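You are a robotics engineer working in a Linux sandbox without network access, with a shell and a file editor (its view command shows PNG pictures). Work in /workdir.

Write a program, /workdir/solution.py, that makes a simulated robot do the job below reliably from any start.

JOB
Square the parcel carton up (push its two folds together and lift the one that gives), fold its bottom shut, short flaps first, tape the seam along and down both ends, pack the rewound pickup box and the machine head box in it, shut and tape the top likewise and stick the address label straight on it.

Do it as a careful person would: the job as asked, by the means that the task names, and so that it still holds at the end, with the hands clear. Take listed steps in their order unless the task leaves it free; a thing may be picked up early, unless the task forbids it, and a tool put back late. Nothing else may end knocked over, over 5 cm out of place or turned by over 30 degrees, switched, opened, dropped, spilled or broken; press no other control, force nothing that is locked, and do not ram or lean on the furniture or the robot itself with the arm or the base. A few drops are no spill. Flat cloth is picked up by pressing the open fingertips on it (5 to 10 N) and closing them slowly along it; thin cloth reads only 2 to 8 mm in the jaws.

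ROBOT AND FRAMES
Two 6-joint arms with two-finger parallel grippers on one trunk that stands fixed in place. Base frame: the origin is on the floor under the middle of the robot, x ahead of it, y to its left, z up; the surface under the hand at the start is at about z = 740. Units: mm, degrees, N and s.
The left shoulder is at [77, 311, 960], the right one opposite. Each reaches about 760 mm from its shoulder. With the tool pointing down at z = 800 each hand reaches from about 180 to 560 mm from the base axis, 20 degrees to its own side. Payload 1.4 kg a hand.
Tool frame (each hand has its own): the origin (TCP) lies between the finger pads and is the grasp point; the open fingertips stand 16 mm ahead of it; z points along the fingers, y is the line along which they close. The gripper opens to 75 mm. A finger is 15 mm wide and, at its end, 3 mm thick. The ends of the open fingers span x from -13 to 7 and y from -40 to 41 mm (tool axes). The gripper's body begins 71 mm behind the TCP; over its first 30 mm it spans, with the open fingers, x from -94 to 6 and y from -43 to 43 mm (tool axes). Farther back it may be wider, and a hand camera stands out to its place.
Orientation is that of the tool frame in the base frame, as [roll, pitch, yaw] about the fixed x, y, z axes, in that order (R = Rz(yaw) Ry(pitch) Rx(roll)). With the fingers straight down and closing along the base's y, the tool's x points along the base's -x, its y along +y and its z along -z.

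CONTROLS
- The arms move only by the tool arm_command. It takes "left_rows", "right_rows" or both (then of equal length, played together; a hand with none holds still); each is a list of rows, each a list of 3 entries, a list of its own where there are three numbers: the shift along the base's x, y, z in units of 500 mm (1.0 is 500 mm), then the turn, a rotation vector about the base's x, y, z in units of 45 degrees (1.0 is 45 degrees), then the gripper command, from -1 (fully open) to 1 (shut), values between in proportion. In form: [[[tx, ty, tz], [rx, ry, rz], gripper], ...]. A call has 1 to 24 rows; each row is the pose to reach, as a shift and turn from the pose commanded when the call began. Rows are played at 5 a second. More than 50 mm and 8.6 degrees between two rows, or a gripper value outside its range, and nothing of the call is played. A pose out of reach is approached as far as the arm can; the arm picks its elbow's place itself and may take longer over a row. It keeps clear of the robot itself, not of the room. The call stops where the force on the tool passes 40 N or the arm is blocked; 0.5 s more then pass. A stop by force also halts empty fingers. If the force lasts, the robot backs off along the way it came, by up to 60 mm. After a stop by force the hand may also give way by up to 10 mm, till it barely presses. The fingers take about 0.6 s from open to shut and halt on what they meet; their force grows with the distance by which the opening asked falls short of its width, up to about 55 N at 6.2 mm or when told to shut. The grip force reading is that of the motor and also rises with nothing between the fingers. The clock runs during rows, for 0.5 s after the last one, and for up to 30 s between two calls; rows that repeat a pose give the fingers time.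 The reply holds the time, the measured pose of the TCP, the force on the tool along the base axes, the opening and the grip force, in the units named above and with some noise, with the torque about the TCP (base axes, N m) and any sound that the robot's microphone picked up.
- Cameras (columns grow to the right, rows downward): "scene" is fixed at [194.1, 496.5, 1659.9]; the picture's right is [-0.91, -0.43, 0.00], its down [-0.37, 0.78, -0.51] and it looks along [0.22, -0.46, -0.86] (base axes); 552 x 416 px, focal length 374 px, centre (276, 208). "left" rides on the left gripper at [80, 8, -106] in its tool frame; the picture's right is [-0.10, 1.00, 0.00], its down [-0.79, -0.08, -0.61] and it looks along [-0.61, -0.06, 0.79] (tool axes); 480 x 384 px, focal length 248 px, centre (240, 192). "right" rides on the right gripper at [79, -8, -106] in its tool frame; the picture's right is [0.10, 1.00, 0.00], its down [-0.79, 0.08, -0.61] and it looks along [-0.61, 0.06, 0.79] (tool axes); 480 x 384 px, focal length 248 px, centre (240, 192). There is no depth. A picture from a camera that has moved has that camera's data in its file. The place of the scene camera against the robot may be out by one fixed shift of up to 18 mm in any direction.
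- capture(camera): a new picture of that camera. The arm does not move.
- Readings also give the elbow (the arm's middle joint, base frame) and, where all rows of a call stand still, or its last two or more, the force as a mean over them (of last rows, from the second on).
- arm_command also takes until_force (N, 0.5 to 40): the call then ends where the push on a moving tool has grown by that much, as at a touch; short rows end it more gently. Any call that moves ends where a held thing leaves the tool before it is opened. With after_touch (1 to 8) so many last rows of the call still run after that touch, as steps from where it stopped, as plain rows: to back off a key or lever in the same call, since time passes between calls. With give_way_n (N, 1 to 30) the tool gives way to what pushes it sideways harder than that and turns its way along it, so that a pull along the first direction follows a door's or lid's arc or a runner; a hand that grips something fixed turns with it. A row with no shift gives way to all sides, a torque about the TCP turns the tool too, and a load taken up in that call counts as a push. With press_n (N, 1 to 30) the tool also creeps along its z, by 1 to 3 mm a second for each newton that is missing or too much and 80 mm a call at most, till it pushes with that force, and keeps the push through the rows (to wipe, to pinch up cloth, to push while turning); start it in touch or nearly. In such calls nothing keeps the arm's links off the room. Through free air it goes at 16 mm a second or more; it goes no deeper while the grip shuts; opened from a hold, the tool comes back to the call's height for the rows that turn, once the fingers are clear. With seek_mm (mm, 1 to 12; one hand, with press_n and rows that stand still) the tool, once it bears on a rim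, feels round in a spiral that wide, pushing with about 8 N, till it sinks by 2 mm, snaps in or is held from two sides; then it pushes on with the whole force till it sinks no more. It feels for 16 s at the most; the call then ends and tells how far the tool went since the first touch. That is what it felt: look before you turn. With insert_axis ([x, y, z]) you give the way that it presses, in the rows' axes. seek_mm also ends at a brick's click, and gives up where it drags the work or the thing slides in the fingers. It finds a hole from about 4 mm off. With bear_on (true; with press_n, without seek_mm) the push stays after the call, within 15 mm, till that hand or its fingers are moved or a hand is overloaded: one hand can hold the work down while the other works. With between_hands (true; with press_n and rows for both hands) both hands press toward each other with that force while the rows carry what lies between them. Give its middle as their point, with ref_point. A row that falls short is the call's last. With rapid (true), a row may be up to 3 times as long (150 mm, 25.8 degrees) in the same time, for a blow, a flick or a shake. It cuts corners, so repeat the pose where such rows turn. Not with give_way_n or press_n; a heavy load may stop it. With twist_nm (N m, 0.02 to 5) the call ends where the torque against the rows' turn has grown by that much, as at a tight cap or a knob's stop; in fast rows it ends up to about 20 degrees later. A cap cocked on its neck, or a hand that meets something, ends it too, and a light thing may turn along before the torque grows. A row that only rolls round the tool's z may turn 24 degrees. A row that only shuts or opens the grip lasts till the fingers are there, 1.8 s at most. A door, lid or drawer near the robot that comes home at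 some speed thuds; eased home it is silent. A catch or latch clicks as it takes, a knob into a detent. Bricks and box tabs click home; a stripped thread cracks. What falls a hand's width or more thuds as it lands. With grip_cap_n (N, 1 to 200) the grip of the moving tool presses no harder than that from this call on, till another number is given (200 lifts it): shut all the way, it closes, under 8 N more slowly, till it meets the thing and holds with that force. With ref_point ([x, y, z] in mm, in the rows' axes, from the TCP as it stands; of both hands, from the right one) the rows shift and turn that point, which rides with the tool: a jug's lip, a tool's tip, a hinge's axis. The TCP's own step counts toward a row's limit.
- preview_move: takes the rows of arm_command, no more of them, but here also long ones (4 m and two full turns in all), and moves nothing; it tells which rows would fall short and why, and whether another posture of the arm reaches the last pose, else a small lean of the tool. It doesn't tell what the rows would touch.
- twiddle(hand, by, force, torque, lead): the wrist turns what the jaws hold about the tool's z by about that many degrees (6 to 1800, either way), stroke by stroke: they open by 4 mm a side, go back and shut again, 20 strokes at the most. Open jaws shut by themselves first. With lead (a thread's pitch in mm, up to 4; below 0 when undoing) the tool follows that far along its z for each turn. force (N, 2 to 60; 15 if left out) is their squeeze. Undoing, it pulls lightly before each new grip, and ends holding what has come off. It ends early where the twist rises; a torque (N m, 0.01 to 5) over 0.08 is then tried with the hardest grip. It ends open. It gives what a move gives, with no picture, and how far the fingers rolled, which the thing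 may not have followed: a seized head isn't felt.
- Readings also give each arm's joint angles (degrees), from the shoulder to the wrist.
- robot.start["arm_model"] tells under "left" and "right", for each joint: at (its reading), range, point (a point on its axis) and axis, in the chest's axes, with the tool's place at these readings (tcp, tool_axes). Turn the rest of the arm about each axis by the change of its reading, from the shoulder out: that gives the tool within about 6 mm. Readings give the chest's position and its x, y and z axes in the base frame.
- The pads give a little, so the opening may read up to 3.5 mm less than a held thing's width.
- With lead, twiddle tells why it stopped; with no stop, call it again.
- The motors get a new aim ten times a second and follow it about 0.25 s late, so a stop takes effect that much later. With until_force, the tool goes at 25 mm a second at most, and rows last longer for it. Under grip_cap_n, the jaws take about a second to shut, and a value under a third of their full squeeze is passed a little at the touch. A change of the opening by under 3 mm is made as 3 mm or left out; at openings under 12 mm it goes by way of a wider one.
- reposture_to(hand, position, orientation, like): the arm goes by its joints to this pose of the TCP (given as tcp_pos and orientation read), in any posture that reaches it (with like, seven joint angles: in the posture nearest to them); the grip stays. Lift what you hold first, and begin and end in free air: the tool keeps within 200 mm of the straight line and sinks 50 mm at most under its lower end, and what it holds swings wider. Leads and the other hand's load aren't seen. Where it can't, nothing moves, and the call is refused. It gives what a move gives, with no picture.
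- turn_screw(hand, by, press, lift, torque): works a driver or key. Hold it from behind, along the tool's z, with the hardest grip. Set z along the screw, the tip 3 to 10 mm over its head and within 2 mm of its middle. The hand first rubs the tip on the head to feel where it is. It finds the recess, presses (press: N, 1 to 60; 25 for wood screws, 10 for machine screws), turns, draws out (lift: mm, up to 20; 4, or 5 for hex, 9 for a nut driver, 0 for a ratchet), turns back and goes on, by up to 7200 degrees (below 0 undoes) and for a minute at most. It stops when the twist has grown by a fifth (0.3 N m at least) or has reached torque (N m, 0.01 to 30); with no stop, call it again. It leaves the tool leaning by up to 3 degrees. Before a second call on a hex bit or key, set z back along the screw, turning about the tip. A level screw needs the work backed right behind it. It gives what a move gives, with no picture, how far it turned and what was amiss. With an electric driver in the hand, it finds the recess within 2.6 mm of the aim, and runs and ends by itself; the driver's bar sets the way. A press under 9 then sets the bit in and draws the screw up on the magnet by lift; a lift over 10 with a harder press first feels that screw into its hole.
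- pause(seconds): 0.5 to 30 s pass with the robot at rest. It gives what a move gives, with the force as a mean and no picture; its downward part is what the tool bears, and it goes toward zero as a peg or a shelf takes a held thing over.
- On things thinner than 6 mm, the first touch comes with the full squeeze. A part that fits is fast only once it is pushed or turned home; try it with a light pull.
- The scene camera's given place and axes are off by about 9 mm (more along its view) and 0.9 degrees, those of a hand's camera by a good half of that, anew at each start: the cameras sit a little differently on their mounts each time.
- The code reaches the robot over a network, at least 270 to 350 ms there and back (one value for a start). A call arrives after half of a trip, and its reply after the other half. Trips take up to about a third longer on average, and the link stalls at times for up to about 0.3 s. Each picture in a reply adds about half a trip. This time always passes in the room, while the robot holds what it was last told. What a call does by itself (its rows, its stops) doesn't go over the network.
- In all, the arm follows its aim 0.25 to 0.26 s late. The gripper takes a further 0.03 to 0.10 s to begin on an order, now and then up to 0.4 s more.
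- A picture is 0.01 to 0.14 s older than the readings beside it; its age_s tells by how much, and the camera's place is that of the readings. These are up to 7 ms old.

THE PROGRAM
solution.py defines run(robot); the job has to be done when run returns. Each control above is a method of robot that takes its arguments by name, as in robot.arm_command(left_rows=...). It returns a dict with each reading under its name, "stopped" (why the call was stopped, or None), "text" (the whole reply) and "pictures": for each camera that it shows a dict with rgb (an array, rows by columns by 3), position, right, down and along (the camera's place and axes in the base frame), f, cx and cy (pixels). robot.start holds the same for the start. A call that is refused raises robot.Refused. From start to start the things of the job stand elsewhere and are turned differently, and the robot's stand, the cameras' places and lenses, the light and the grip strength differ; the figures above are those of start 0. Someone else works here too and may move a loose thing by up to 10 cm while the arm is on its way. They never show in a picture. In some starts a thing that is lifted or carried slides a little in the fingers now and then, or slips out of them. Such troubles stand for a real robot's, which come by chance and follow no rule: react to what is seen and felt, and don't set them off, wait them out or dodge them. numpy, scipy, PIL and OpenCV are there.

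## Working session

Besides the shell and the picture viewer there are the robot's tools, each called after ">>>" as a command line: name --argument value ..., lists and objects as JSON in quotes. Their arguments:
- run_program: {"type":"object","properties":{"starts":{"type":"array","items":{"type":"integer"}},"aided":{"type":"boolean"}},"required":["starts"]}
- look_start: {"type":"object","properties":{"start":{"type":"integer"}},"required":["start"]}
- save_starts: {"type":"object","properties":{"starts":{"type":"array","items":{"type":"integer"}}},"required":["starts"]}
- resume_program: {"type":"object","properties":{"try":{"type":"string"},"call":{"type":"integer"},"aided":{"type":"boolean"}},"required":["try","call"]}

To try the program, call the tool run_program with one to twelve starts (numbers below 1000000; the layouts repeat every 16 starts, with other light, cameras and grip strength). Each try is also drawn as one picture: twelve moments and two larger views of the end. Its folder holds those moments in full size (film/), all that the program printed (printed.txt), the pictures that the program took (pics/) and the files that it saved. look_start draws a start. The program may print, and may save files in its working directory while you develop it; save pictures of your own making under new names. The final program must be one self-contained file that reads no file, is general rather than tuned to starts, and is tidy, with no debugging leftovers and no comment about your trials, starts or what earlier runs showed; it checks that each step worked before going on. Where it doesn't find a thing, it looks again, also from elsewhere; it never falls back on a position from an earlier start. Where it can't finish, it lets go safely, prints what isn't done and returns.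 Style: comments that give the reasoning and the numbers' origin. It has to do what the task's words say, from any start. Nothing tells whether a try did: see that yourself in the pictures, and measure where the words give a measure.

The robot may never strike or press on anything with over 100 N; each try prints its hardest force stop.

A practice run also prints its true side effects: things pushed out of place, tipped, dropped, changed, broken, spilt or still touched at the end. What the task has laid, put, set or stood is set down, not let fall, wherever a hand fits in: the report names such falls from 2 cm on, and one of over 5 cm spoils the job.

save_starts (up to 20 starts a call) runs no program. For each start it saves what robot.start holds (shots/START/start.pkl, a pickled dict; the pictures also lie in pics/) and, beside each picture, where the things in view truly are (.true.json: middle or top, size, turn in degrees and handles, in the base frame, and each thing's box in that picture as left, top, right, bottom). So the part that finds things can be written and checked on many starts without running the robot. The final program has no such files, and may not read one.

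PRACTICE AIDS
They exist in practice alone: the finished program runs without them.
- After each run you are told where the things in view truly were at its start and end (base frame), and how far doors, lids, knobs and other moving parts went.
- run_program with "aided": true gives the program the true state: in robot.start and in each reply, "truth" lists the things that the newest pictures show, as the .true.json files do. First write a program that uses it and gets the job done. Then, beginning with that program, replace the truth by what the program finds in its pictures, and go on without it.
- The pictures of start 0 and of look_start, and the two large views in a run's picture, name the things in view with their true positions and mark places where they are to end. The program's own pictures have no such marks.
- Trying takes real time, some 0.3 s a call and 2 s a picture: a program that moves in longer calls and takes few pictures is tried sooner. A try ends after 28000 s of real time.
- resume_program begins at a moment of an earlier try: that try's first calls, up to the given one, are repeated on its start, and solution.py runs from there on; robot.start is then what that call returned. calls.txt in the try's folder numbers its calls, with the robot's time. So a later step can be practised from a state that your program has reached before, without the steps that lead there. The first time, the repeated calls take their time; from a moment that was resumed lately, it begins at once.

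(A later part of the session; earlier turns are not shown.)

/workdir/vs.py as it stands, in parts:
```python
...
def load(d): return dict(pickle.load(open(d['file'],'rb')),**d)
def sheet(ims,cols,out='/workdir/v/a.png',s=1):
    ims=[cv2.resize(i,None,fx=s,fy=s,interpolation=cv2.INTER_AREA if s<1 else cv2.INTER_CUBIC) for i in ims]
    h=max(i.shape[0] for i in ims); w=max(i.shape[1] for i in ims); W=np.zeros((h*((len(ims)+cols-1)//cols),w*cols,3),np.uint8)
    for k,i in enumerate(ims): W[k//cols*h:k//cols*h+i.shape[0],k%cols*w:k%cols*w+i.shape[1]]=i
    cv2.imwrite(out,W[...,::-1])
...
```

View /workdir/runs/092_start109/film.png

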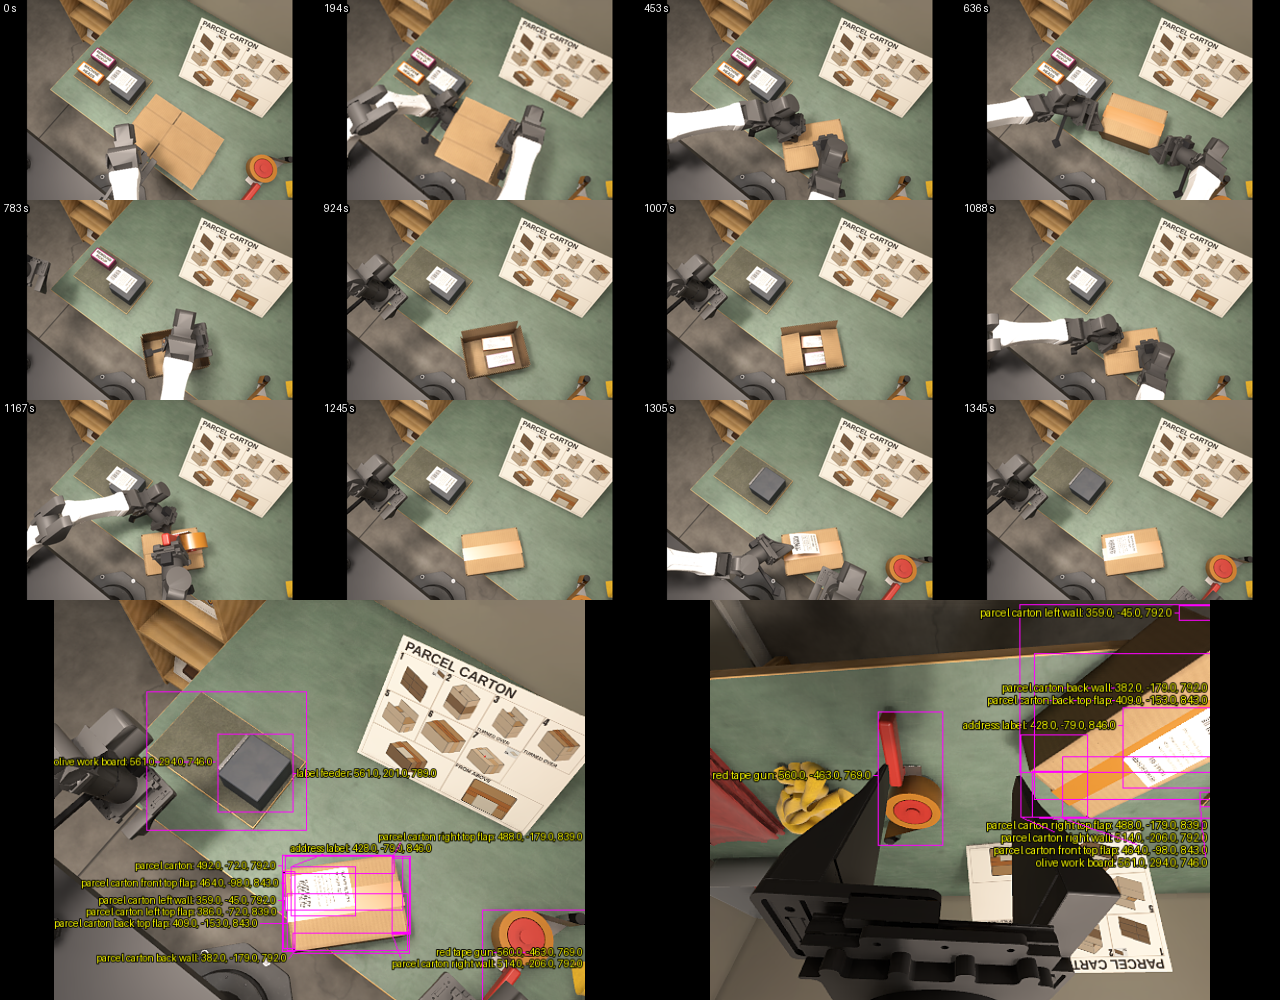

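```bash
cd /workdir; export OMP_NUM_THREADS=1; cat vs.py; ls runs/092_start100/rec | tr '\n' ' '; echo; ls runs/092_start104/rec | tail -30 | tr '\n' ' '
```

```text
"""dev: access to recorded pictures"""
import pickle,glob,os,numpy as np,cv2
import job; job.Carton.__new__.__defaults__=(0.,)
def recs(pat): return [dict(pickle.load(open(f,'rb')),file=f) for f in sorted(glob.glob(f'/workdir/runs/{pat}/rec/*.pkl'))]
def index():
    out=[]
    old={d['file']:d for d in pickle.load(open('/workdir/v/index.pkl','rb'))} if os.path.exists('/workdir/v/index.pkl') else {}
    for f in sorted(glob.glob('/workdir/runs/*/rec/*.pkl')):
        if f in old: out.append(old[f]); continue
        try: d=pickle.load(open(f,'rb'))
        except Exception: continue
        r=f.split('/')[-3]; out.append(dict(file=f,run=int(r[:3]),k=int(r.split('start')[1]),cam=d['cam'],tag=d['tag'],step=d['step'],n=d['n']))
    pickle.dump(out,open('/workdir/v/index.pkl','wb')); return out
def get(**k):
    return [d for d in index() if all((v(d[a]) if callable(v) else d[a]==v) for a,v in k.items())]
def load(d): return dict(pickle.load(open(d['file'],'rb')),**d)
def sheet(ims,cols,out='/workdir/v/a.png',s=1):
    ims=[cv2.resize(i,None,fx=s,fy=s,interpolation=cv2.INTER_AREA if s<1 else cv2.INTER_CUBIC) for i in ims]
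    h=max(i.shape[0] for i in ims); w=max(i.shape[1] for i in ims); W=np.zeros((h*((len(ims)+cols-1)//cols),w*cols,3),np.uint8)
    for k,i in enumerate(ims): W[k//cols*h:k//cols*h+i.shape[0],k%cols*w:k%cols*w+i.shape[1]]=i
    cv2.imwrite(out,W[...,::-1])
from eyes import *
def truth(d): return {t['name']:t for t in d['truth'] or []}
def view(d,fix=None,arms=True):
    if d['cam']!='scene': v=View(d['pic'],(8,3))
    elif fix is None: v=View(d['pic'],(10,.6))
    else: v=View(d['pic'],(.1,.01),fix=fix)
    v.pic=d['pic']['rgb']
    if arms:
        for h in HANDS:
            if d['cam'] in ('scene',h): hide_arm(v,h,*d['pose'][h],d['opening'][h],d['cam']==h)
    return v
def drawn(v,faces,s=2,box=None,text='',pad=25):
    im=v.pic.copy(); im[v.open<.5]=im[v.open<.5]//2+np.uint8([0,0,70]); im=cv2.resize(im,None,fx=s,fy=s,interpolation=cv2.INTER_CUBIC)
    for F in faces:
        F=v.shows(F); e=v.edges(F,2*v.coarse) if F else None
        if e is None: continue
        w,n,o,sure,part,_=e; P=w@v.project(np.vstack([f.corners for f in F]))
        for p,nn,oo,ss in zip(P,n,o,sure):
            t=nn[::-1]*(1,-1)*2; a,b=(np.int32(((p+k*t)+.5)*s*16-8) for k in(-1,1)); cv2.line(im,tuple(map(int,a)),tuple(map(int,b)),(0,255,255) if ss>.2 and abs(oo)<1.2*v.coarse else (255,0,255),1,cv2.LINE_AA,4)
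    if box=='auto':
        P=v.project(np.vstack([f.corners for F in faces for f in F])); m=(P.min(0)+P.max(0))/2; r=np.ptp(P,axis=0).max()/2+pad
        M=np.array([[1,0,-(m[0]-r)*s],[0,1,-(m[1]-r)*s]]); im=cv2.warpAffine(im,M.round(),(int(2*r*s),)*2); im=cv2.resize(im,(400,400),interpolation=cv2.INTER_AREA)
    for i,t in enumerate(text.split('\n')): cv2.putText(im,t,(3,13+15*i),0,.45,(255,255,0),1,cv2.LINE_AA)
    return im
def true_models(T):
    M={}
    if 'parcel carton inside' in T:
        t=T['parcel carton inside']; R=Rz(t['yaw']); p=np.array(t['top'],float)+R[:,1]*44.5+R[:,0]*76.75
        M['flat']=(flat_faces,V(p[0],p[1],t['yaw']))
    if 'red tape gun' in T:
        g=T['red tape gun']; p=np.array(g['centre'])+Rz(g['yaw'])@V(142,-51.5,0); M['gun']=(gun_faces,V(p[0],p[1],g['yaw']))
    if 'address label' in T: t=T['address label']; M['label']=(feeder_faces,V(*t['centre'][:2],t['yaw']+90))
    for n in GOODS:
        if n in T: t=T[n]; M[n]=(functools.partial(box_faces,n,t['foot_top_z'][1]),V(*t['centre'][:2],t['yaw']))
    return M

from watch import *
class Fake(Watcher):
    """replays one recorded picture at a time"""
    def __init__(s): s.green={}; s.fix=None; s.landmarks={}; s.goods={}; s.things={}; s.carries={h:None for h in HANDS}; s.carton=None; s.log=[]; s.flaps=dict.fromkeys(SIDES,0)
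    def call(s,name,camera): return {'pictures':{camera:s.d['pic']}}
    def pose(s,h): return s.d['pose'][h]
    def opening(s,h): return s.d['opening'][h]
    def show(s,d): s.d=d; v=s.view(d['cam']); v.pic=d['pic']['rgb']; return v
    def sighted(s,n,f): s.log.append((n,f))
def shot(k):
    import json
    S=pickle.load(open(f'/workdir/shots/{k}/start.pkl','rb'))
    return dict(pic=S['pictures']['scene'],cam='scene',k=k,pose={h:(V(*S[h+'_tcp_pos']),Rotation.from_euler('xyz',S[h+'_orientation'],degrees=True).as_matrix()) for h in HANDS},opening={h:75 for h in HANDS})
def true_places(T):
    M=true_models(T); P={{'flat':'carton','label':'feeder'}.get(n,n):x for n,(m,x) in M.items()}
    if 'olive work board' in T: t=T['olive work board']; P['board']=V(*t['centre'][:2],t['yaw']+90)
    if 'carton leaflet' in T: t=T['carton leaflet']; P['leaflet']=V(*t['centre'][:2],t['yaw']+90)
    return P
def off(n,a,b): return V(*(a-b)[:2],wrap(a[2]-b[2],180 if n in GOODS or n=='board' else 360))
def Q(f): return f"o{f.outline:.2f} i{f.inside:.2f} s{f.seen:.2f} e{f.error[:2].max():.0f}"

def phase2(d): return d['state'].get('carton') is not None and d['state']['carton'].foot==ON_BOTTOM
def true_carton(T,c):
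    """x,y,az,angle,flaps for a believed carton c"""
    if 'parcel carton inside' not in T: return None
    t=T['parcel carton inside']; top=np.array(t['top'],float); W=[T[n]['now'] if 'back' not in n else 180-T[n]['now'] for n in T if n.endswith('wall') and 'now' in T[n]]
    if not W: return None
    a=W[0]; az=azimuth(c.R[:,0]); R=Rz(wrap(t['yaw']-az,180))@c.R; two=c.foot==ON_BOTTOM
    m=top+R[:,2]*44.5*(1 if two else -1)-R[:,0]*76.75*cos(a)
    if c.R[2,2]>.5: m=m+R[:,1]*76.75*(1-sin(a))*(-1 if two else 1)
    end='top' if two else 'bottom'; N=dict(left='left',right='right',near='back' if two else 'front',far='front' if two else 'back')
    return V(*m[:2],azimuth(R[:,0]),180-a if two else a,*[T.get(f'parcel carton {N[s]} {end} flap',{}).get('now',np.nan) for s in SIDES])
0006.pkl 0011.pkl 0015.pkl 0020.pkl 0024.pkl 0027.pkl 0028.pkl 0038.pkl 0039.pkl 0043.pkl 0044.pkl 0051.pkl 0055.pkl 0056.pkl 0062.pkl 0068.pkl 0069.pkl 0070.pkl 0101.pkl 0105.pkl 0106.pkl 0110.pkl 0128.pkl 0131.pkl 0132.pkl 0144.pkl 0148.pkl 0149.pkl 0152.pkl 0159.pkl 0163.pkl 0164.pkl 0167.pkl 0174.pkl 0178.pkl 0179.pkl 0187.pkl 0191.pkl 0198.pkl 0210.pkl 0214.pkl 0217.pkl 0218.pkl 0222.pkl 0223.pkl 0226.pkl 0233.pkl 0240.pkl 0268.pkl 0269.pkl 0275.pkl 0279.pkl 0280.pkl 0288.pkl 0295.pkl 0296.pkl 0297.pkl 0300.pkl 0303.pkl 0310.pkl 0314.pkl 0315.pkl 0319.pkl 0334.pkl 0338.pkl 0339.pkl 0350.pkl 0351.pkl 0356.pkl 0357.pkl 0363.pkl 0364.pkl 0377.pkl 0384.pkl 0385.pkl 0390.pkl 0391.pkl 0404.pkl 0407.pkl 0408.pkl 0420.pkl 0424.pkl 0425.pkl 0428.pkl 0435.pkl 0439.pkl 0440.pkl 0443.pkl 0450.pkl 0454.pkl 0455.pkl 0466.pkl 0470.pkl 0471.pkl 0479.pkl 0483.pkl 0490.pkl 0502.pkl 0506.pkl 0509.pkl 0510.pkl 0514.pkl 0515.pkl 0519.pkl 0526.pkl 0532.pkl 0560.pkl 0563.pkl 0564.pkl 0566.pkl 0573.pkl 0580.pkl 0609.pkl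 0612.pkl 0613.pkl 0615.pkl 0622.pkl 0629.pkl 0658.pkl 0661.pkl 0662.pkl 0664.pkl 0671.pkl 0678.pkl 0707.pkl 0710.pkl 0711.pkl 0713.pkl 0720.pkl 0727.pkl 
0645.pkl 0649.pkl 0650.pkl 0653.pkl 0660.pkl 0667.pkl 0694.pkl 0697.pkl 0698.pkl 0700.pkl 0708.pkl 0714.pkl 0742.pkl 0745.pkl 0746.pkl 0748.pkl 0756.pkl 0762.pkl 0790.pkl 0793.pkl 0794.pkl 0796.pkl 0804.pkl 0810.pkl 0838.pkl 0841.pkl 0842.pkl 0844.pkl 0852.pkl 0858.pkl 
```

```bash
cd /workdir; export OMP_NUM_THREADS=1; cat > v26.py <<'E'
import sys
from vs import *
def crop(f,r=90,size=400):
    d=pickle.load(open(f,'rb')); c=d['state']['carton']; p=d['pic']; im=p['rgb']
    if d['cam']!='scene': return cv2.resize(im,(size*5//4,size))
    P=c.top(30,0)-np.array(p['position']); u=p['cx']+p['f']*(P@p['right'])/(P@p['along']); v=p['cy']+p['f']*(P@p['down'])/(P@p['along'])
    M=np.array([[size/2/r,0,size/2-u*size/2/r],[0,size/2/r,size/2-v*size/2/r]]); return cv2.warpAffine(im,M,(size,size),flags=cv2.INTER_CUBIC)
if __name__=='__main__':
    sheet([crop(f'runs/{a.split(":")[0]}/rec/{int(a.split(":")[1]):04d}.pkl',70) for a in sys.argv[1:]],3)
E
python v26.py 092_start104:694 092_start104:697 092_start104:698 092_start100:560 092_start100:563 092_start100:564
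```

```text
(no output)
```

View /workdir/v/a.png

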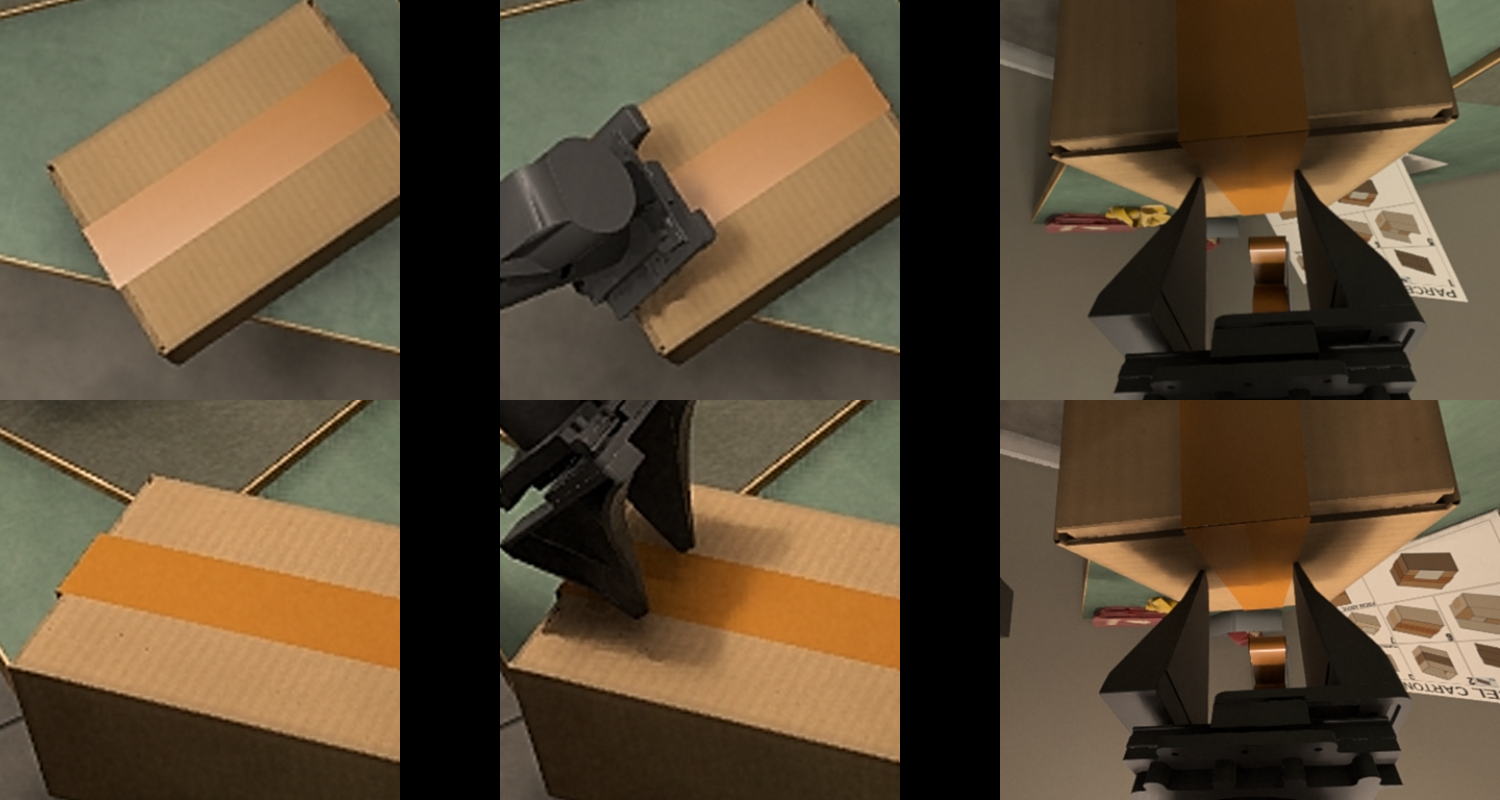

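```bash
cd /workdir; for s in 104 105 108; do f=runs/092_start$s/log.txt; echo "#### $s"; n=$(grep -n "== tape2" $f | head -1 | cut -d: -f1); sed -n "$n,$((n+75))p" $f | awk '/TROUBLE/{print; exit} {print}' | grep -E "roll|heard|TROU|tape" | sed -e 's/stops so far.*//; s/ t[0-9]* roll//; s/ *#[0-9]* ! heard:/ >>/' | cut -c1-50 | tr '\n' ' '; echo; done; echo; for d in runs/07[0-9]_* runs/08*_* runs/09*; do grep -B1 -A1 "snap, rip" $d/log.txt 2>/dev/null | grep -A1 "snap, rip" | grep roll | head -1 | cut -c1-50 | sed "s|^|$d |"; done | head -40
```

```text
#### 104
== tape2 call 641 t1321 real 1992 | bB=90 bT=90 fB    see #653 tape 1v [3 84] true 2 o0.83 i0.96 s0.6 #654 [-138 1 -57] [-0 0 1]   >> rip, snap, rip #655 [-117 1 -57] [6 -0 -0]  #656 [-125 -0 -19] [6 0 2] RIP #657 [-113 -10 8] [2 2 1]  #658 [-93 0 7] [0 0 -6] RIP #659 [-37 -3 11] [1 0 -5] RIP    see #660 tape 1v [1 53] true 0 o0.79 i0.95 s0.6 #669 [82 -2 11] [-1 -1 -7] RIP #670 [94 -2 11] [0 -0 -4]  #671 [102 -3 11] [0 -0 -4] RIP #672 [107 -3 11] [1 0 -4]  #673 [126 -5 3] [-2 -1 -4]  #674 [133 -5 -12] [-3 -2 -2]  #675 [131 -4 -12] [-4 -2 -1]  #676 [124 -1 -11] [-3 0 -0]  #677 [122 -1 -8] [-6 0 -1] RIP #678 [125 -1 -38] [-7 -1 -2] RIP  >> snap, rip #679 [125 -2 -46] [-7 -1 -2]  #680 [164 -1 -50] [-0 0 -0]   >> snap   TROUBLE the tape has torn @ tape:759 lay_strip:8 
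#### 105
== tape2 call 565 t1185 real 1868 | bB=90 bT=90 fB    see #577 tape 1v [5 80] true 4 o0.93 i0.99 s0.5 #578 [-140 -0 -57] [0 0 1]   >> rip  #579 [-118 0 -58] [6 0 1]   >> snap, rip  #580 [-124 -2 -18] [6 1 2]   >> rip  #581 [-116 -12 7] [3 3 2]  #582 [-92 -4 10] [0 1 -0]   >> rip  #583 [-91 -0 7] [-0 -0 -6]   >> rip  #584 [-36 -3 11] [1 1 -5]     see #585 tape 1v [3 51] true 0 o0.84 i0.98 s0.5  >> rip, rip, rip   >> rip  #594 [80 -3 10] [1 -0 -5]  #595 [95 -3 10] [1 0 -4]   >> rip  #596 [101 -3 11] [1 0 -4]  #597 [108 -4 11] [1 1 -4]  #598 [129 -6 0] [-1 -1 -3]  #599 [132 -4 -13] [-2 -2 -1]  #600 [132 -5 -14] [-3 -1 -1]  #601 [123 1 -12] [-3 -1 -0]   >> rip  #602 [122 2 -10] [-7 -1 -1]   >> rip  #603 [125 1 -41] [-7 -2 -2]   >> snap, rip  #604 [125 -0 -49] [-7 -1 -1]  #605 [164 -1 -50] [0 1 -0]   >> snap    TROUBLE the tape has torn @ tape:759 lay_strip:8 
#### 108
== tape2 call 787 t1620 real 2292 | bB=90 bT=90 fB    see #801 tape 1v [2 86] true 1 o0.86 i0.99 s0.6 #802 [-142 -1 -54] [0 0 0]   >> rip  #803 [-118 0 -55] [6 -0 -1]   >> snap, rip  #804 [-125 -4 -16] [7 1 2]  #805 [-119 -11 8] [3 2 1]  #806 [-96 -3 12] [0 0 -1]   >> rip  #807 [-94 -0 9] [-0 -1 -7]   >> rip  #808 [-35 -2 11] [0 -0 -6]     see #809 tape 1v [2 48] true 2 o0.78 i0.98 s0.7  >> rip   >> rip, rip, rip   >> rip  #817 [79 -3 11] [2 1 -5]   >> rip  #818 [94 -1 10] [-0 -1 -5]  #819 [101 -2 11] [1 -0 -4]  #820 [107 -3 11] [2 2 -4]  #821 [132 -5 -4] [-0 -0 -2]  #822 [130 -3 -15] [-1 -0 -0]  #823 [129 -1 -17] [-3 -2 0]  #824 [124 2 -15] [-4 -3 -0]   >> rip  #825 [122 1 -13] [-6 0 0]   >> rip  #826 [125 2 -42] [-8 -5 -2]  #827 [123 0 -50] [-7 -2 -1]  #828 [124 -2 -49] [-6 1 -1]   >> snap  #829 [126 -3 -48] [-7 -1 -2]  #830 [163 1 -52] [-0 -0 -0]    TROUBLE the tape has torn @ tape:759 lay_strip:8 

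runs/075_start3 #583 t1036 roll [125 -1 -54] [128 3 -70] [-4 2 -1]
runs/083_start15 #239 t448 roll [-103 -1 10] [-98 -1 11] [-1 0 -5] 
runs/092_start100 #543 t1135 roll [126 0 -41] [-7 -1 -1] 
runs/092_start104 #655 t1356 roll [-117 1 -57] [6 -0 -0] 
runs/092_start105 #580 t1222 roll [-124 -2 -18] [6 1 2] 
runs/092_start108 #804 t1660 roll [-125 -4 -16] [7 1 2] 
runs/092_start109 #568 t1189 roll [125 -1 -48] [-7 -1 -1] 
```

```bash
cd /workdir; f=runs/092_start97/log.txt; n=$(grep -n "== stick_label" $f | head -1 | cut -d: -f1); sed -n "$n,\$p" $f | cut -c1-220; cat plan.py
```

```text
== stick_label3 call 626 t1291 real 2191 | bB=90 bT=90 fB=90 fT=90 lB=90 lT=90 lW=90 rB=90 rT=90 in[364 -253 748] y-60 t90
   plan right swinging (30, 20, 90) 10
   see #631 carton 2v [358 -245 121 90 90 90 90 89]  o0.85 i0.88 s0.76
   plan left parking (-10, 260, 50, 10) 22
   plan right parking (20, 260, 50, 10) 22
   see #638 carton 1v [402 -227 97 91 90 90 90 89]  o0.88 i0.92 s1.00
   plan left labelling (45, 58, -90, 0, -1, 180) 15
   plan right parking (20, 260, 50, 10) 22
   see #644 feeder 2v [365 67 -148] err[-2 10 0] o0.68 i0.52 s0.73
#645 t1333 at label l:e[0 1 -3]F[0 -0 0]o31 r:e[1 2 -0]F[-0 -0 0]o75 
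#649 t1339 peeled l:e[-1 -3 3]F[0 1 -0]o0 | bB=90 bT=90 fB=90 fT=90 lB=90 lT=90 lW=90 rB=90 rT=90 in[364 -253 748] y-60 t90
#652 t1351 over l:e[1 1 -5]F[-1 1 1]o0 | bB=90 bT=90 fB=90 fT=90 lB=90 lT=90 lW=90 rB=90 rT=90 in[364 -253 748] y-60 t90
#654 t1356 laid l:e[1 -2 5]F[1 -1 -1]o0 | bB=90 bT=90 fB=90 fT=90 lB=90 lT=90 lW=90 rB=90 rT=90 in[364 -253 748] y-60 t90
#658 t1361 released l:e[-1 1 -5]F[-1 2 1]o14 | bB=90 bT=90 fB=90 fT=90 lB=90 lT=90 lW=90 rB=90 rT=90 in[364 -253 748] y-60 t90
   plan left dabbing (-60, 45, 90) 26
FAILED ile "/workdir/aided.py", line 13, in call
    s.n+=1; r=super().call(name,**k); s.clock=r.get('time',s.clock)
              ~~~~~~~~~~~~^^^^^^^^^^
  File "/workdir/core.py", line 301, in call
    reply = getattr(self.robot, name)(**args)
           ~~~~~~~~~~~~^^
Refused: the controller broke the call off; the robot may have moved

bias [-0.2, 0.6, 0.0, 0.6, 2.2, 5.4, -0.7, 1.7, 0.3] [-0.5, 0.4, 0.2, 1.6, 2.6, -0.4, 4.1, 5.9, 0.0]
from eyes import *


# ---------------------------------------------------------------- planning

class Trouble(Exception):
    """A step didn't work."""


class Moved(Trouble):
    """A thing isn't where it was."""


class Planner(Arms):
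    """Chooses among ways of doing a thing by the room that they leave, and travels round what is known."""

    def __init__(self, robot):
        super().__init__(robot)
        self.things = {}  # name: the boxes that it takes up
        self.carries = {h: None for h in HANDS}  # balls round what a hand holds, in its axes
        self.eye = np.array(robot.start['pictures']['scene']['position']) if 'scene' in robot.start['pictures'] else None

    def room(self, *skip):
        return BODY + [box for name, boxes in self.things.items() if name not in skip for box in boxes]

    def arm(self, hand, *ways):
        """The arm at these ways, or where it is; the robot's own guard wants 40 mm between the hands."""
        return [box for way in ways or [self.want[hand]] for box in grown(arm_boxes(hand, *way[:3]), 12)]

    def rate(self, hand, paths, boxes, touched=(), held=None):
        """The least of joint margin and clearance along each path. Only the fingertips may come
        near the touched boxes, which are given for all ways of a path at once or for each one."""
        p, R = (np.array([[way[i] for way in path] for path in paths]) for i in (0, 1))
        score = 1.5 * ik(hand, p, R)[1].min(1)
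        able = score > 0
        for k, way in enumerate(paths[0]):
            P, radii, _ = arm_balls(hand, p[able, k], R[able, k], way.opening)
            palm = np.r_[hand_points(hand, 0)[0][:, 2] < -30, [True] * 6]
            near = touched[k] if touched and isinstance(touched[0], list) else touched
            gap = np.minimum(clearance(P, radii, boxes, -1e3), clearance(P[:, palm], radii[palm], near) + 4)
            if held is not None:
                load = p[able, k, None] + held[0] @ np.swapaxes(R[able, k], 1, 2)
                gap = np.minimum(gap, clearance(load, held[1], boxes, -1e3))
            score[able] = np.minimum(score[able], gap)
        return score

    def plan(self, hand, path, options, boxes, touched=(), cost=None, held=None, then=()):
        """The option whose path has the most room; beyond 22 mm (15 degrees) only its cost counts."""
        score = self.rate(hand, [path(*option) for option in options], boxes, touched, held)
        merit = (np.minimum(score, 22) + .02 * np.minimum(score, 50) + 3 * np.minimum(score - 4, 0)
                 - [cost(*option) if cost else 0 for option in options])
        ranked = np.argsort(-merit)[:8]
        best = next((i for i in ranked if self.reaches(hand, path(*options[i]), then)), ranked[0])
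        self.planned(hand, path, options[best], score[best])
        return options[best]

    def planned(self, hand, path, option, score):
        if score < -6:
            raise Trouble(f'the {hand} hand finds no room for {path.__name__}')

    def go(self, hand, way, *skip):
        """Through free air, round everything that is known."""
        way = fill(self.want[hand], way)
        for _ in range(3):
            last = self.want[hand]
            ends = [ik(hand, w.p, w.R)[0] for w in (last, way)]
            route = find_route(hand, *ends, max(last.opening, way.opening),
                               self.room(*skip) + self.arm(OTHER[hand]), self.carries[hand])
            if route is None:
                break
            route = np.vstack([route[1:-1:2], route[-1:]])
            if not self.play({hand: [Way(p, R, way.opening, FREE) for p, R in zip(*fk(hand, route))]}):
                return
        raise Trouble(f'the {hand} hand finds no free way')

    def play(self, paths, **options):
        stopped = super().play(paths, **options)
        if stopped and stopped != 'out of reach':
            raise Trouble(stopped)
        return stopped

    def against(self, hand, ways, step=8):
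        """Plays ways while the other hand, which holds the carton, takes up their level force."""
        rows, hold = self.line(hand, ways, step, 5), self.want[OTHER[hand]]
        holds = [hold._replace(push=hold.push + wrench(-w.push[:3] * V(1, 1, 0), (w.p - hold.p) * V(1, 1, 0)))
                 for w in rows]
        stopped = self.play({hand: rows, OTHER[hand]: holds})
        self.want[OTHER[hand]] = hold
        return stopped

    def park(self, hand, *points, ways=()):
        """Takes a hand out of the scene camera's sight of these points, and off these ways of the other one."""
        side, now = 1 if hand == 'left' else -1, ik(hand, *self.want[hand][:2])[0]
        rays = np.array([unit(point - self.eye) for point in points])

        def parking(az, out, up, tilt):
            return [Way(BASE[hand] + heading(side * az) * out + Z * up, tool(side * az, tilt), 75)]

        def cost(*option):
            way = parking(*option)[0]
            P, radii, _ = arm_balls(hand, way.p, way.R, 75)
            gap = np.linalg.norm(np.cross(P[:, None] - self.eye, rays), axis=-1).min(1) - radii
            return np.maximum(40 - gap, 0).sum() / 10 + np.abs(ik(hand, way.p, way.R)[0] - now).max() / 15

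        options = [(az, *rest) for az in range(-10, 81, 10) for rest in [(215, 10, 0), (260, 50, 10)]]
        boxes = self.room() + grown(self.arm(OTHER[hand], *ways), 25)
        self.go(hand, parking(*self.plan(hand, parking, options, boxes, cost=cost))[0])
```

```bash
cd /workdir; cat watch.py
```

```text
from plan import *


# ---------------------------------------------------------------- finding the things

# How a thing is looked for: its model, the turns that are tried, and the height of its plainest outline.
Looks = namedtuple('Looks', 'model turns z')
ON_BOARD = TABLE + 12
LOOKS = {'carton': Looks(flat_faces, range(-150, -29, 6), TABLE + 7),
         'leaflet': Looks(leaflet_faces, range(-16, 17, 4), TABLE + 130),
         'feeder': Looks(feeder_faces, range(0, 360, 10), TABLE + 87),
         **{name: Looks(functools.partial(box_faces, name, ON_BOARD + size[2]), range(0, 180, 10), ON_BOARD + size[2])
            for name, size in GOODS.items()},
         'board': Looks(board_faces, (), ON_BOARD),
         'gun': Looks(gun_faces, range(0, 360, 10), TABLE + 50)}
LOOSE = 40, 40, 15



# Likely sizes of an arm's lasting errors: its six joints, its place, and its camera's shift and turn on the mount.
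BIASES = V(.5, .5, .5, 2.2, 2.2, 2.2, 6, 6, 2, 3, 3, 5, .3, .3, .3)
PLAY = np.diag(V(2, 2, 2, .6, .6, .6) ** 2)  # what those leave unexplained in one picture
SCENE_DOUBT = np.diag(V(10, 10, 10, .6, .6, .6) ** 2)


def sure(found, mm=12, seen=.3):
    return (found.inside > .5 and found.outline > .4 and found.inside + found.outline > 1.15 and found.seen > seen
            and found.error[:2].max() < mm)


def middle_of(name, pose):
    return pose.p - pose.R[:, 0] * 150 * (name == 'gun')


def camera_errors(hand, p, R, camera):
    """How the place and the turn of a hand's camera change with each of the arm's biases."""
    J = jacobian(hand, ik(hand, p, R)[0])
    joints = np.vstack([np.radians(J[:3] * 1000 + np.cross(J[3:].T, camera - p).T), J[3:]])
    return np.c_[joints, np.eye(6, 3), block_diag(R, R)]


def table_edge(views):
    """Where the green begins, going out from the robot."""
    xs, steps = np.arange(120., 500, 2), 0
    for view in views:
        pixels = view.project(np.dstack([*np.meshgrid(xs, np.arange(-600., 300, 8)), np.full((113, len(xs)), TABLE)]))
        green, seen = (view.read(image, pixels) for image in (view.like('table'), view.open))
        steps += ((green[:, 8:] - green[:, :-8]) * seen[:, 8:] * seen[:, :-8]).sum(0)
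    return xs[np.argmax(np.convolve(steps, np.ones(5), 'same'))] + 6


def clutter(views, known, edge, around):
    """Boxes round whatever else lies on the table near a point: what no view shows as green."""
    xs, ys = np.arange(edge + 20, 760, 5), np.arange(around[1] - 420, around[1] + 60, 5)
    points = np.dstack([*np.meshgrid(xs, ys), np.full((len(ys), len(xs)), TABLE + 10)])
    green = other = 0
    for view in views:
        for box in grown(known, 12):
            view.hide(corners_of(box))
        seen, like = (view.read(image, view.project(points)) for image in (view.open, view.like('table')))
        green, other = green + seen * like, other + seen * (1 - like)
    odd = cv2.morphologyEx(np.uint8((other > .5) & (green < .3)), cv2.MORPH_OPEN, np.ones((5, 5)))
    tiles = [points[i:i + 24, j:j + 24][odd[i:i + 24, j:j + 24] > 0] for i in range(0, len(ys), 24) for j in range(0, len(xs), 24)]
    return [Box((tile.min(0) + tile.max(0)) / 2, np.eye(3), np.ptp(tile, axis=0) + (10, 10, 60)) for tile in tiles if len(tile) > 8]


class Watcher(Planner):
    def __init__(self, robot):
        super().__init__(robot)
        self.green, self.fix = {}, None  # each camera's shade of the table; the scene camera's error
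        self.landmarks = {}  # name: faces, of the things that haven't been touched since they were seen
        self.knowledge = {hand: np.diag(BIASES ** -2) for hand in HANDS}  # inverse covariance of the biases
        self.goods, self.carton, self.flaps = {}, None, dict.fromkeys(SIDES, 0)
        self.packed, self.taped, self.lost = [], 0, set()

    def view(self, camera, hands=HANDS):
        """A new picture, without what these hands hide."""
        picture = self.call('capture', camera=camera)['pictures'][camera]
        if camera != 'scene':
            A = camera_errors(camera, *self.reading(camera), picture['position'])
            view = View(picture, A @ self.bias[camera], A @ np.linalg.solve(self.knowledge[camera], A.T) + PLAY, self.green.get(camera))
            view.hand, view.errors = camera, A
        elif self.fix is None:
            view = View(picture, np.zeros(6), SCENE_DOUBT)
        else:
            view = View(picture, self.fix, SCENE_DOUBT / 900, self.green[camera])
        self.green[camera] = view.green
        for box in BODY * (camera == 'scene'):
            view.hide(corners_of(box))
        for hand in hands:
            p, R = self.pose(hand)
            hide_arm(view, hand, p, R, self.opening(hand), hand == camera)
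            if self.carries[hand]:
                view.hide(p + self.carries[hand][0] @ R.T, 20)
        return view

    def learn(self, views):
        """The readings are off mostly by a fixed angle in each joint. Every fitted picture of a hand's
        camera tells more about these, as a measurement does in a Kalman filter."""
        for view in views:
            if view.hand and (view.fix - view.usual) @ view.trust @ (view.fix - view.usual) < 40:
                after, A, hand = np.linalg.inv(view.doubt), view.errors, view.hand
                told = after - view.trust
                blur = A.T @ np.linalg.inv(np.eye(6) + told @ PLAY)
                self.knowledge[hand] = self.knowledge[hand] + blur @ told @ A
                surprise = after @ view.fix - view.trust @ view.usual - told @ A @ self.bias[hand]
                self.bias[hand] = self.bias[hand] + np.linalg.solve(self.knowledge[hand], blur @ surprise)

    def glance(self, hand, target, distance=350, bearing=0):
        """A picture from above, with the target over the shut fingers."""
        side = 1 if hand == 'left' else -1
        place, axes = V(80, 8 * side, -106), frame(V(-.61, -.06 * side, .79), V(-.1 * side, 1, 0)) @ exp(X * 16)
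        az = azimuth(target - BASE[hand]) + bearing

        def viewing(dip, far, roll):
            along = heading(az) * cos(dip) - Z * sin(dip)
            R = frame(along, heading(az - 90)) @ Rz(roll) @ axes.T
            return [Way(target - along * far - R @ place, R, 0)]

        option = self.plan(hand, viewing, grid(range(80, 29, -10), (distance, distance - 40), range(0, 360, 15)),
                           self.room() + self.arm(OTHER[hand]), cost=lambda dip, far, roll: (80 - dip) / 5 + (distance - far) / 20)
        self.go(hand, viewing(*option)[0])
        self.grip(hand, 0)  # the picture is older than the readings, so the arm must have come to rest
        return self.view(hand)

    def scenery(self, *skip):
        faces = [face for name, faces in self.landmarks.items() if name not in skip for face in faces]
        if self.packed and self.taped < 2:
            floor = Pose(self.carton.at(0, 0, -HALF[2]), self.carton.R)
            faces += prism(floor, oblong(-80, 80, -62, 62), 0, 44, '', 'goods')
        return faces

    def survey(self):
        """Finds the things in the scene camera's picture, and then from close by. The hands' cameras
        are where they are read to within 5 mm, so all pictures together also set the scene camera right."""
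        for hand in HANDS:
            self.park(hand, *[V(x, y, TABLE + 20) for x in (300, 450, 600) for y in range(-550, 400, 100)])
        views, places = [self.view('scene')], {}
        self.search(views, places)
        wanted = [('left', 'carton'), ('left', 'feeder'), ('right', 'carton'), ('right', 'gun')]
        for turn in range(11):
            missing = [('right' if name in ('carton', 'gun', 'leaflet') else 'left', name) for name in LOOKS if name not in places]
            if turn >= len(wanted) and not missing:
                break
            hand, name = wanted[turn] if turn < len(wanted) else missing[turn % len(missing)]
            target = self.expected(name, places)[0]
            if name == 'feeder':
                target = np.mean([self.expected(other, places)[0] for other in ('feeder', 'feeder', *GOODS)], 0)
            self.make_room(hand, target)
            views.append(self.glance(hand, target + Z * 20, 380, (0, 35, -35)[turn // 4 % 3]))
            self.search(views, places)
        else:
            raise Trouble('not found: ' + ', '.join(name for name in LOOKS if name not in places))
        self.fix = views[0].fix
        self.learn(views)
        known = [box for name, boxes in self.things.items() for box in boxes]
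        self.things['clutter'] = clutter(views, known, self.edge, self.gun.p)
        del self.landmarks['carton']

    def make_room(self, hand, point):
        """Parks the other hand if it is near."""
        if np.linalg.norm((self.want[OTHER[hand]].p - point)[:2]) < 380:
            self.park(OTHER[hand], point)

    def expected(self, name, places):
        """Where a thing is or is likely to be, and how far from there to look. The carton lies
        before the robot with the leaflet behind it, the gun to its right and the board to its left."""
        if name in places:
            return middle_of(name, placed(*places[name][:2], TABLE, places[name][2])), 40
        if name == 'carton' or 'carton' not in places:
            return V(470, -150, TABLE), 330
        flat = V(*places['carton'][:2], TABLE)
        if name in ('leaflet', 'gun'):
            return flat + (X * 270 if name == 'leaflet' else -Y * 310), 300
        if name == 'feeder' or 'feeder' not in places:
            return flat + V(40, 400, 0), 300
        return V(*places['feeder'][:2], TABLE) - heading(places['feeder'][2]) * (67 if name == 'board' else 150), 120

    def search(self, views, places):
        """Looks in the newest view for what is still missing, and fits everything to all views."""
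        view = views[-1]
        if len(views) > 1 and places:
            view.align(self.scenery())
            fit([view], lambda _: [], [0], [1], scenery=self.scenery())
        for name, (model, turns, z) in LOOKS.items():
            if name == 'board':
                if name not in places and 'feeder' in places:
                    places[name] = V(*self.expected(name, places)[0][:2], places['feeder'][2])
            elif name not in places or name in (*GOODS, 'gun'):
                middle, reach = self.expected(name, {other: place for other, place in places.items() if other != name})
                found = seek([view], model, grid(turns), z, middle, reach, LOOSE, self.scenery(name))
                self.sighted(name, found)
                if sure(found, 20):
                    places[name], self.landmarks[name] = found.values, model(*found.values)
                    view.correct(found.views[0].fix)
        if not places:
            return

        def everything(edge, *values):
            return table_faces(edge) + [face for k, name in enumerate(places) for face in LOOKS[name].model(*values[3 * k:3 * k + 3])]

        start = [table_edge(views), *np.concatenate(list(places.values()))]
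        self.edge, *values = fit(views, everything, start, [40, *LOOSE * len(places)], reaches=(6, 4, 3, 2, 2), trust=2).values
        self.landmarks['table'] = table_faces(self.edge)
        for name, place in zip(places, np.reshape(values, (-1, 3))):
            places[name] = place
            self.put(name, *place)

    def sighted(self, name, found):
        pass

    def put(self, name, x, y, yaw, z=None):
        """Takes note of where a thing has been seen."""
        model, _, top = LOOKS[name]
        if name in GOODS:
            model, self.goods[name] = functools.partial(box_faces, name, z or top), placed(x, y, z or top, yaw)
            self.things[name] = [box_of(name, self.goods[name])]
        elif name == 'carton':
            self.lay_flat(x, y, yaw, 2)
        elif name == 'gun':
            self.gun = placed(x, y, TABLE + 29, yaw)
            self.things[name] = gun_boxes(self.gun)
        elif name == 'feeder':
            self.label = placed(x, y, top, yaw)
            self.things[name] = [Box(self.label.p + self.label.R @ V(26, 0, -38), self.label.R, (118, 120, 75))]
        elif name == 'board':
            self.things[name] = [Box(V(x, y, TABLE + 6), Rz(yaw), (320, 200, 12))]
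        else:
            self.things[name] = [Box(V(x, y, top), frame(Rz(yaw) @ V(152, 0, 262), heading(yaw - 90)), (422, 40, 305))]
        self.landmarks[name] = model(x, y, yaw)

    def lay_flat(self, x, y, yaw, angle):
        self.flat, self.angle = Pose(V(x, y, TABLE) - heading(yaw) * HALF[1] * cos(angle), Rz(yaw)), angle
        self.carton, self.things['carton'] = None, tube(self.flat, angle)

    # ------------------------------------------------------------ following the things

    def fit_carton(self, views, reach, carton, flaps):
        """Looks for the carton round where it is thought to be. Its values are its place and turn,
        the angle between its walls and those of its flaps."""
        def model(x, y, az, angle, *flaps):
            return carton_faces(posed(carton, x, y, az, angle), flaps)

        (x, y, z), angle, standing = carton.c, np.degrees(np.arccos(carton.skew)), carton.R[2, 2] > .5
        limp, open_ = carton.foot == ON_FLAPS and not standing, standing and min(flaps) < 80
        angles = (angle, 2.2, 25, 45, 65, 87) if limp and reach > 50 else (angle,)
        guesses = grid(azimuth(carton.R[:, 0]) + np.arange(-(reach // 18), reach // 18 + 1) * 6, angles, *zip(flaps))
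        spread, scenery = (*LOOSE, 12 if limp else 3, *[7 if open_ else 1] * 4), self.scenery('carton')
        found = seek(views, model, guesses, z, V(x, y, 0), reach, spread, scenery)
        if not open_ or reach < 50:
            return found

        # A flap may stand far from where it was bent to.
        values = found.values
        for k, side in enumerate(SIDES, 4):
            tried = [values] + [np.where(np.arange(8) == k, angle, values) for angle in range(-72, 93, 4)]
            values = max(tried, key=lambda other: sum(view.evidence(model(*other), side) for view in found.views)
                         - min(abs(other[k] - flaps[k - 4]) / 25, 1))
        return fit(found.views, model, values, spread, None, scenery, (4, 3, 2, 2))

    def postures(self):
        """The carton and its flaps as they should be, and then as they would be if the last step has gone wrong."""
        if self.carton is None:
            middle = self.flat.p + self.flat.R[:, 0] * HALF[1] * cos(self.angle)
            return [(lying(*middle[:2], azimuth(-self.flat.R[:, 0]), self.angle, ON_FLAPS), (0, 0, 0, 0))]
        carton, az = self.carton, azimuth(self.carton.R[:, 0])
        own = carton, [self.flaps[side] for side in SIDES]
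        if self.taped > 1 or self.packed:
            return [own]

        def standing(foot, angle):
            return Carton(V(*carton.c[:2], TABLE + foot), Rz(az), foot, 0.), [angle] * 4

        others = [(lying(*carton.c[:2], az, 90, ON_BOTTOM if self.taped else ON_FLAPS), (0, 0, 0, 0)),
                  standing(ON_FLAPS, 90 * self.taped)] + [standing(ON_BOTTOM, 0)] * self.taped
        return [own] + [other for other in others if other[0].foot != carton.foot or abs(other[0].R[2, 2] - carton.R[2, 2]) > .5]

    def locate(self, name, views, reach):
        """Looks for a thing round where it is thought to be. Returns the fit, how far off that is,
        and the function that takes it for true."""
        pose, toppled = self.whereabouts(name), 0
        if name == 'carton':
            fits = []
            for carton, flaps in self.postures()[:1 if reach < 50 else None]:
                if not fits or fits[0][0].outline < .7:
                    fits.append((self.fit_carton(views, reach, carton, flaps), carton))
            found, carton = max(fits, key=lambda pair: merit(pair[0]))
            accept, toppled = functools.partial(self.put_carton, carton, *found.values), 100 * (carton is not fits[0][1])
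        else:
            model, turns, z = LOOKS[name]
            if name in GOODS:
                model, z = functools.partial(box_faces, name, pose.p[2]), pose.p[2]
            turns = azimuth(pose.R[:, 0]) + (V(-8, 0, 8) if reach < 50 else np.arange(-1, 1, 2 / len(turns)) * len(turns) * 5)
            found = seek(views, model, grid(turns), z, pose.p, reach, LOOSE, self.scenery(name))
            accept = functools.partial(self.put, name, *found.values, z)
        x, y, yaw = found.values[:3]
        shift = middle_of(name, placed(x, y, pose.p[2], yaw)) - middle_of(name, pose)
        self.sighted(name, found)
        return found, np.linalg.norm([*shift[:2], 2 * wrap(yaw - azimuth(pose.R[:, 0]))]) + toppled, accept

    def put_carton(self, carton, x, y, az, angle, *flaps):
        standing = carton.R[2, 2] > .5
        self.carton, self.flaps = posed(carton, x, y, az, angle), dict(zip(SIDES, np.multiply(flaps, standing)))
        if angle < 77 and carton.foot == ON_FLAPS and not standing:
            self.lay_flat(x, y, az + 180, angle if angle > 15 else 2)

    def look_at(self, name, *hands):
        """Looks at a thing from where the hands are. Returns how far it is from where it was thought to be."""
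        views = [self.view(camera) for camera in ('scene', *hands)]
        sightings = [self.locate(name, views, 30)]
        near, off, _ = sightings[0]
        if off > 12 or near.outline < .55 or not sure(near, 25, 0):
            sightings.append(self.locate(name, views, 130))
        for found, off, accept in sorted(sightings, key=lambda seen: -merit(seen[0])):
            if sure(found, 25, 0):
                accept()
                self.learn(found.views)
                return off
        if near.inside < .3:
            self.lost.add(name)
            raise Trouble(f'the {name} is not seen')
        return 0

    def confirm(self, name, *hands):
        """Someone may move a thing while the arm is on its way, so it is looked at just before it is touched."""
        if self.look_at(name, *hands) > 25:
            self.allow_for_carton()
            raise Moved(f'the {name} has been moved')

    def whereabouts(self, name):
        if name == 'carton':
            return Pose(*self.postures()[0][0][:2])
        return self.gun if name == 'gun' else self.label if name == 'feeder' else self.goods[name]

    def find(self, name, hands=HANDS, reach=130):
        """Finds a thing anew with these hands out of the way; where the scene camera won't do, with theirs."""
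        middle = middle_of(name, self.whereabouts(name))
        for hand in hands:
            self.park(hand, middle, *[middle + V(x, y, 50) for x in (-90, 90) for y in (-110, 110)])
        views = [self.view('scene')]
        for bearing in 0, 0, 40, -40, None:
            found, _, accept = self.locate(name, views, reach)
            if sure(found, 12 if name == 'gun' else 4) and (found.outline > .55 or len(views) > 2):
                accept()
                self.allow_for_carton()
                self.lost.discard(name)
                return self.learn(found.views)
            if bearing is not None:
                hand = sorted(hands, key=lambda hand: np.linalg.norm(middle - BASE[hand]))[(len(views) - 1) % len(hands)]
                if OTHER[hand] in hands:
                    self.make_room(hand, middle)
                views = [*views[:1], *views[1:][-2:], self.glance(hand, middle, 380, bearing)]
        raise Trouble(f'the {name} is not found')

    def allow_for_carton(self):
        if self.carton:
            self.things['carton'] = grown([self.carton.block(CARD if min(self.flaps.values()) > 80 else FLAP)], 5)

    def tape_aside(self, gun):
        """How far the tape, which runs from the roll to the roller as a band 50 mm wide, is seen beside
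        where it would be on this gun. The left camera is set by the carton, so the result is too."""
        view, faces = self.view('left', ['left']), carton_faces(self.carton, self.flaps.values())
        view.align(faces)
        found = fit([view], lambda _: faces, [0], [1], reaches=(11, 7, 5, 4, 3, 2, 2))
        x, z = np.meshgrid(np.arange(-110., 0, 3), np.arange(-66., 67), indexing='ij')
        points = gun.p + np.dstack([x, np.interp(x, (-110, -60, 0), (6, 8, -5)), z]) @ gun.R.T
        rows = (points[..., 2] > self.carton.top(0, 0, 6)[2]).all(1)
        profile = view.read(view.like('orange'), view.project(points))[rows].mean(0)
        score = np.convolve(profile, np.repeat((-1, 1, -1), (8, 50, 8)), 'same') / 50
        self.sighted('tape', found._replace(values=V(score.argmax() - 66, score.max() * 100)))
        return gun.R[:, 2] * (score.argmax() - 66) if score.max() > .3 and found.outline > .5 else None
```

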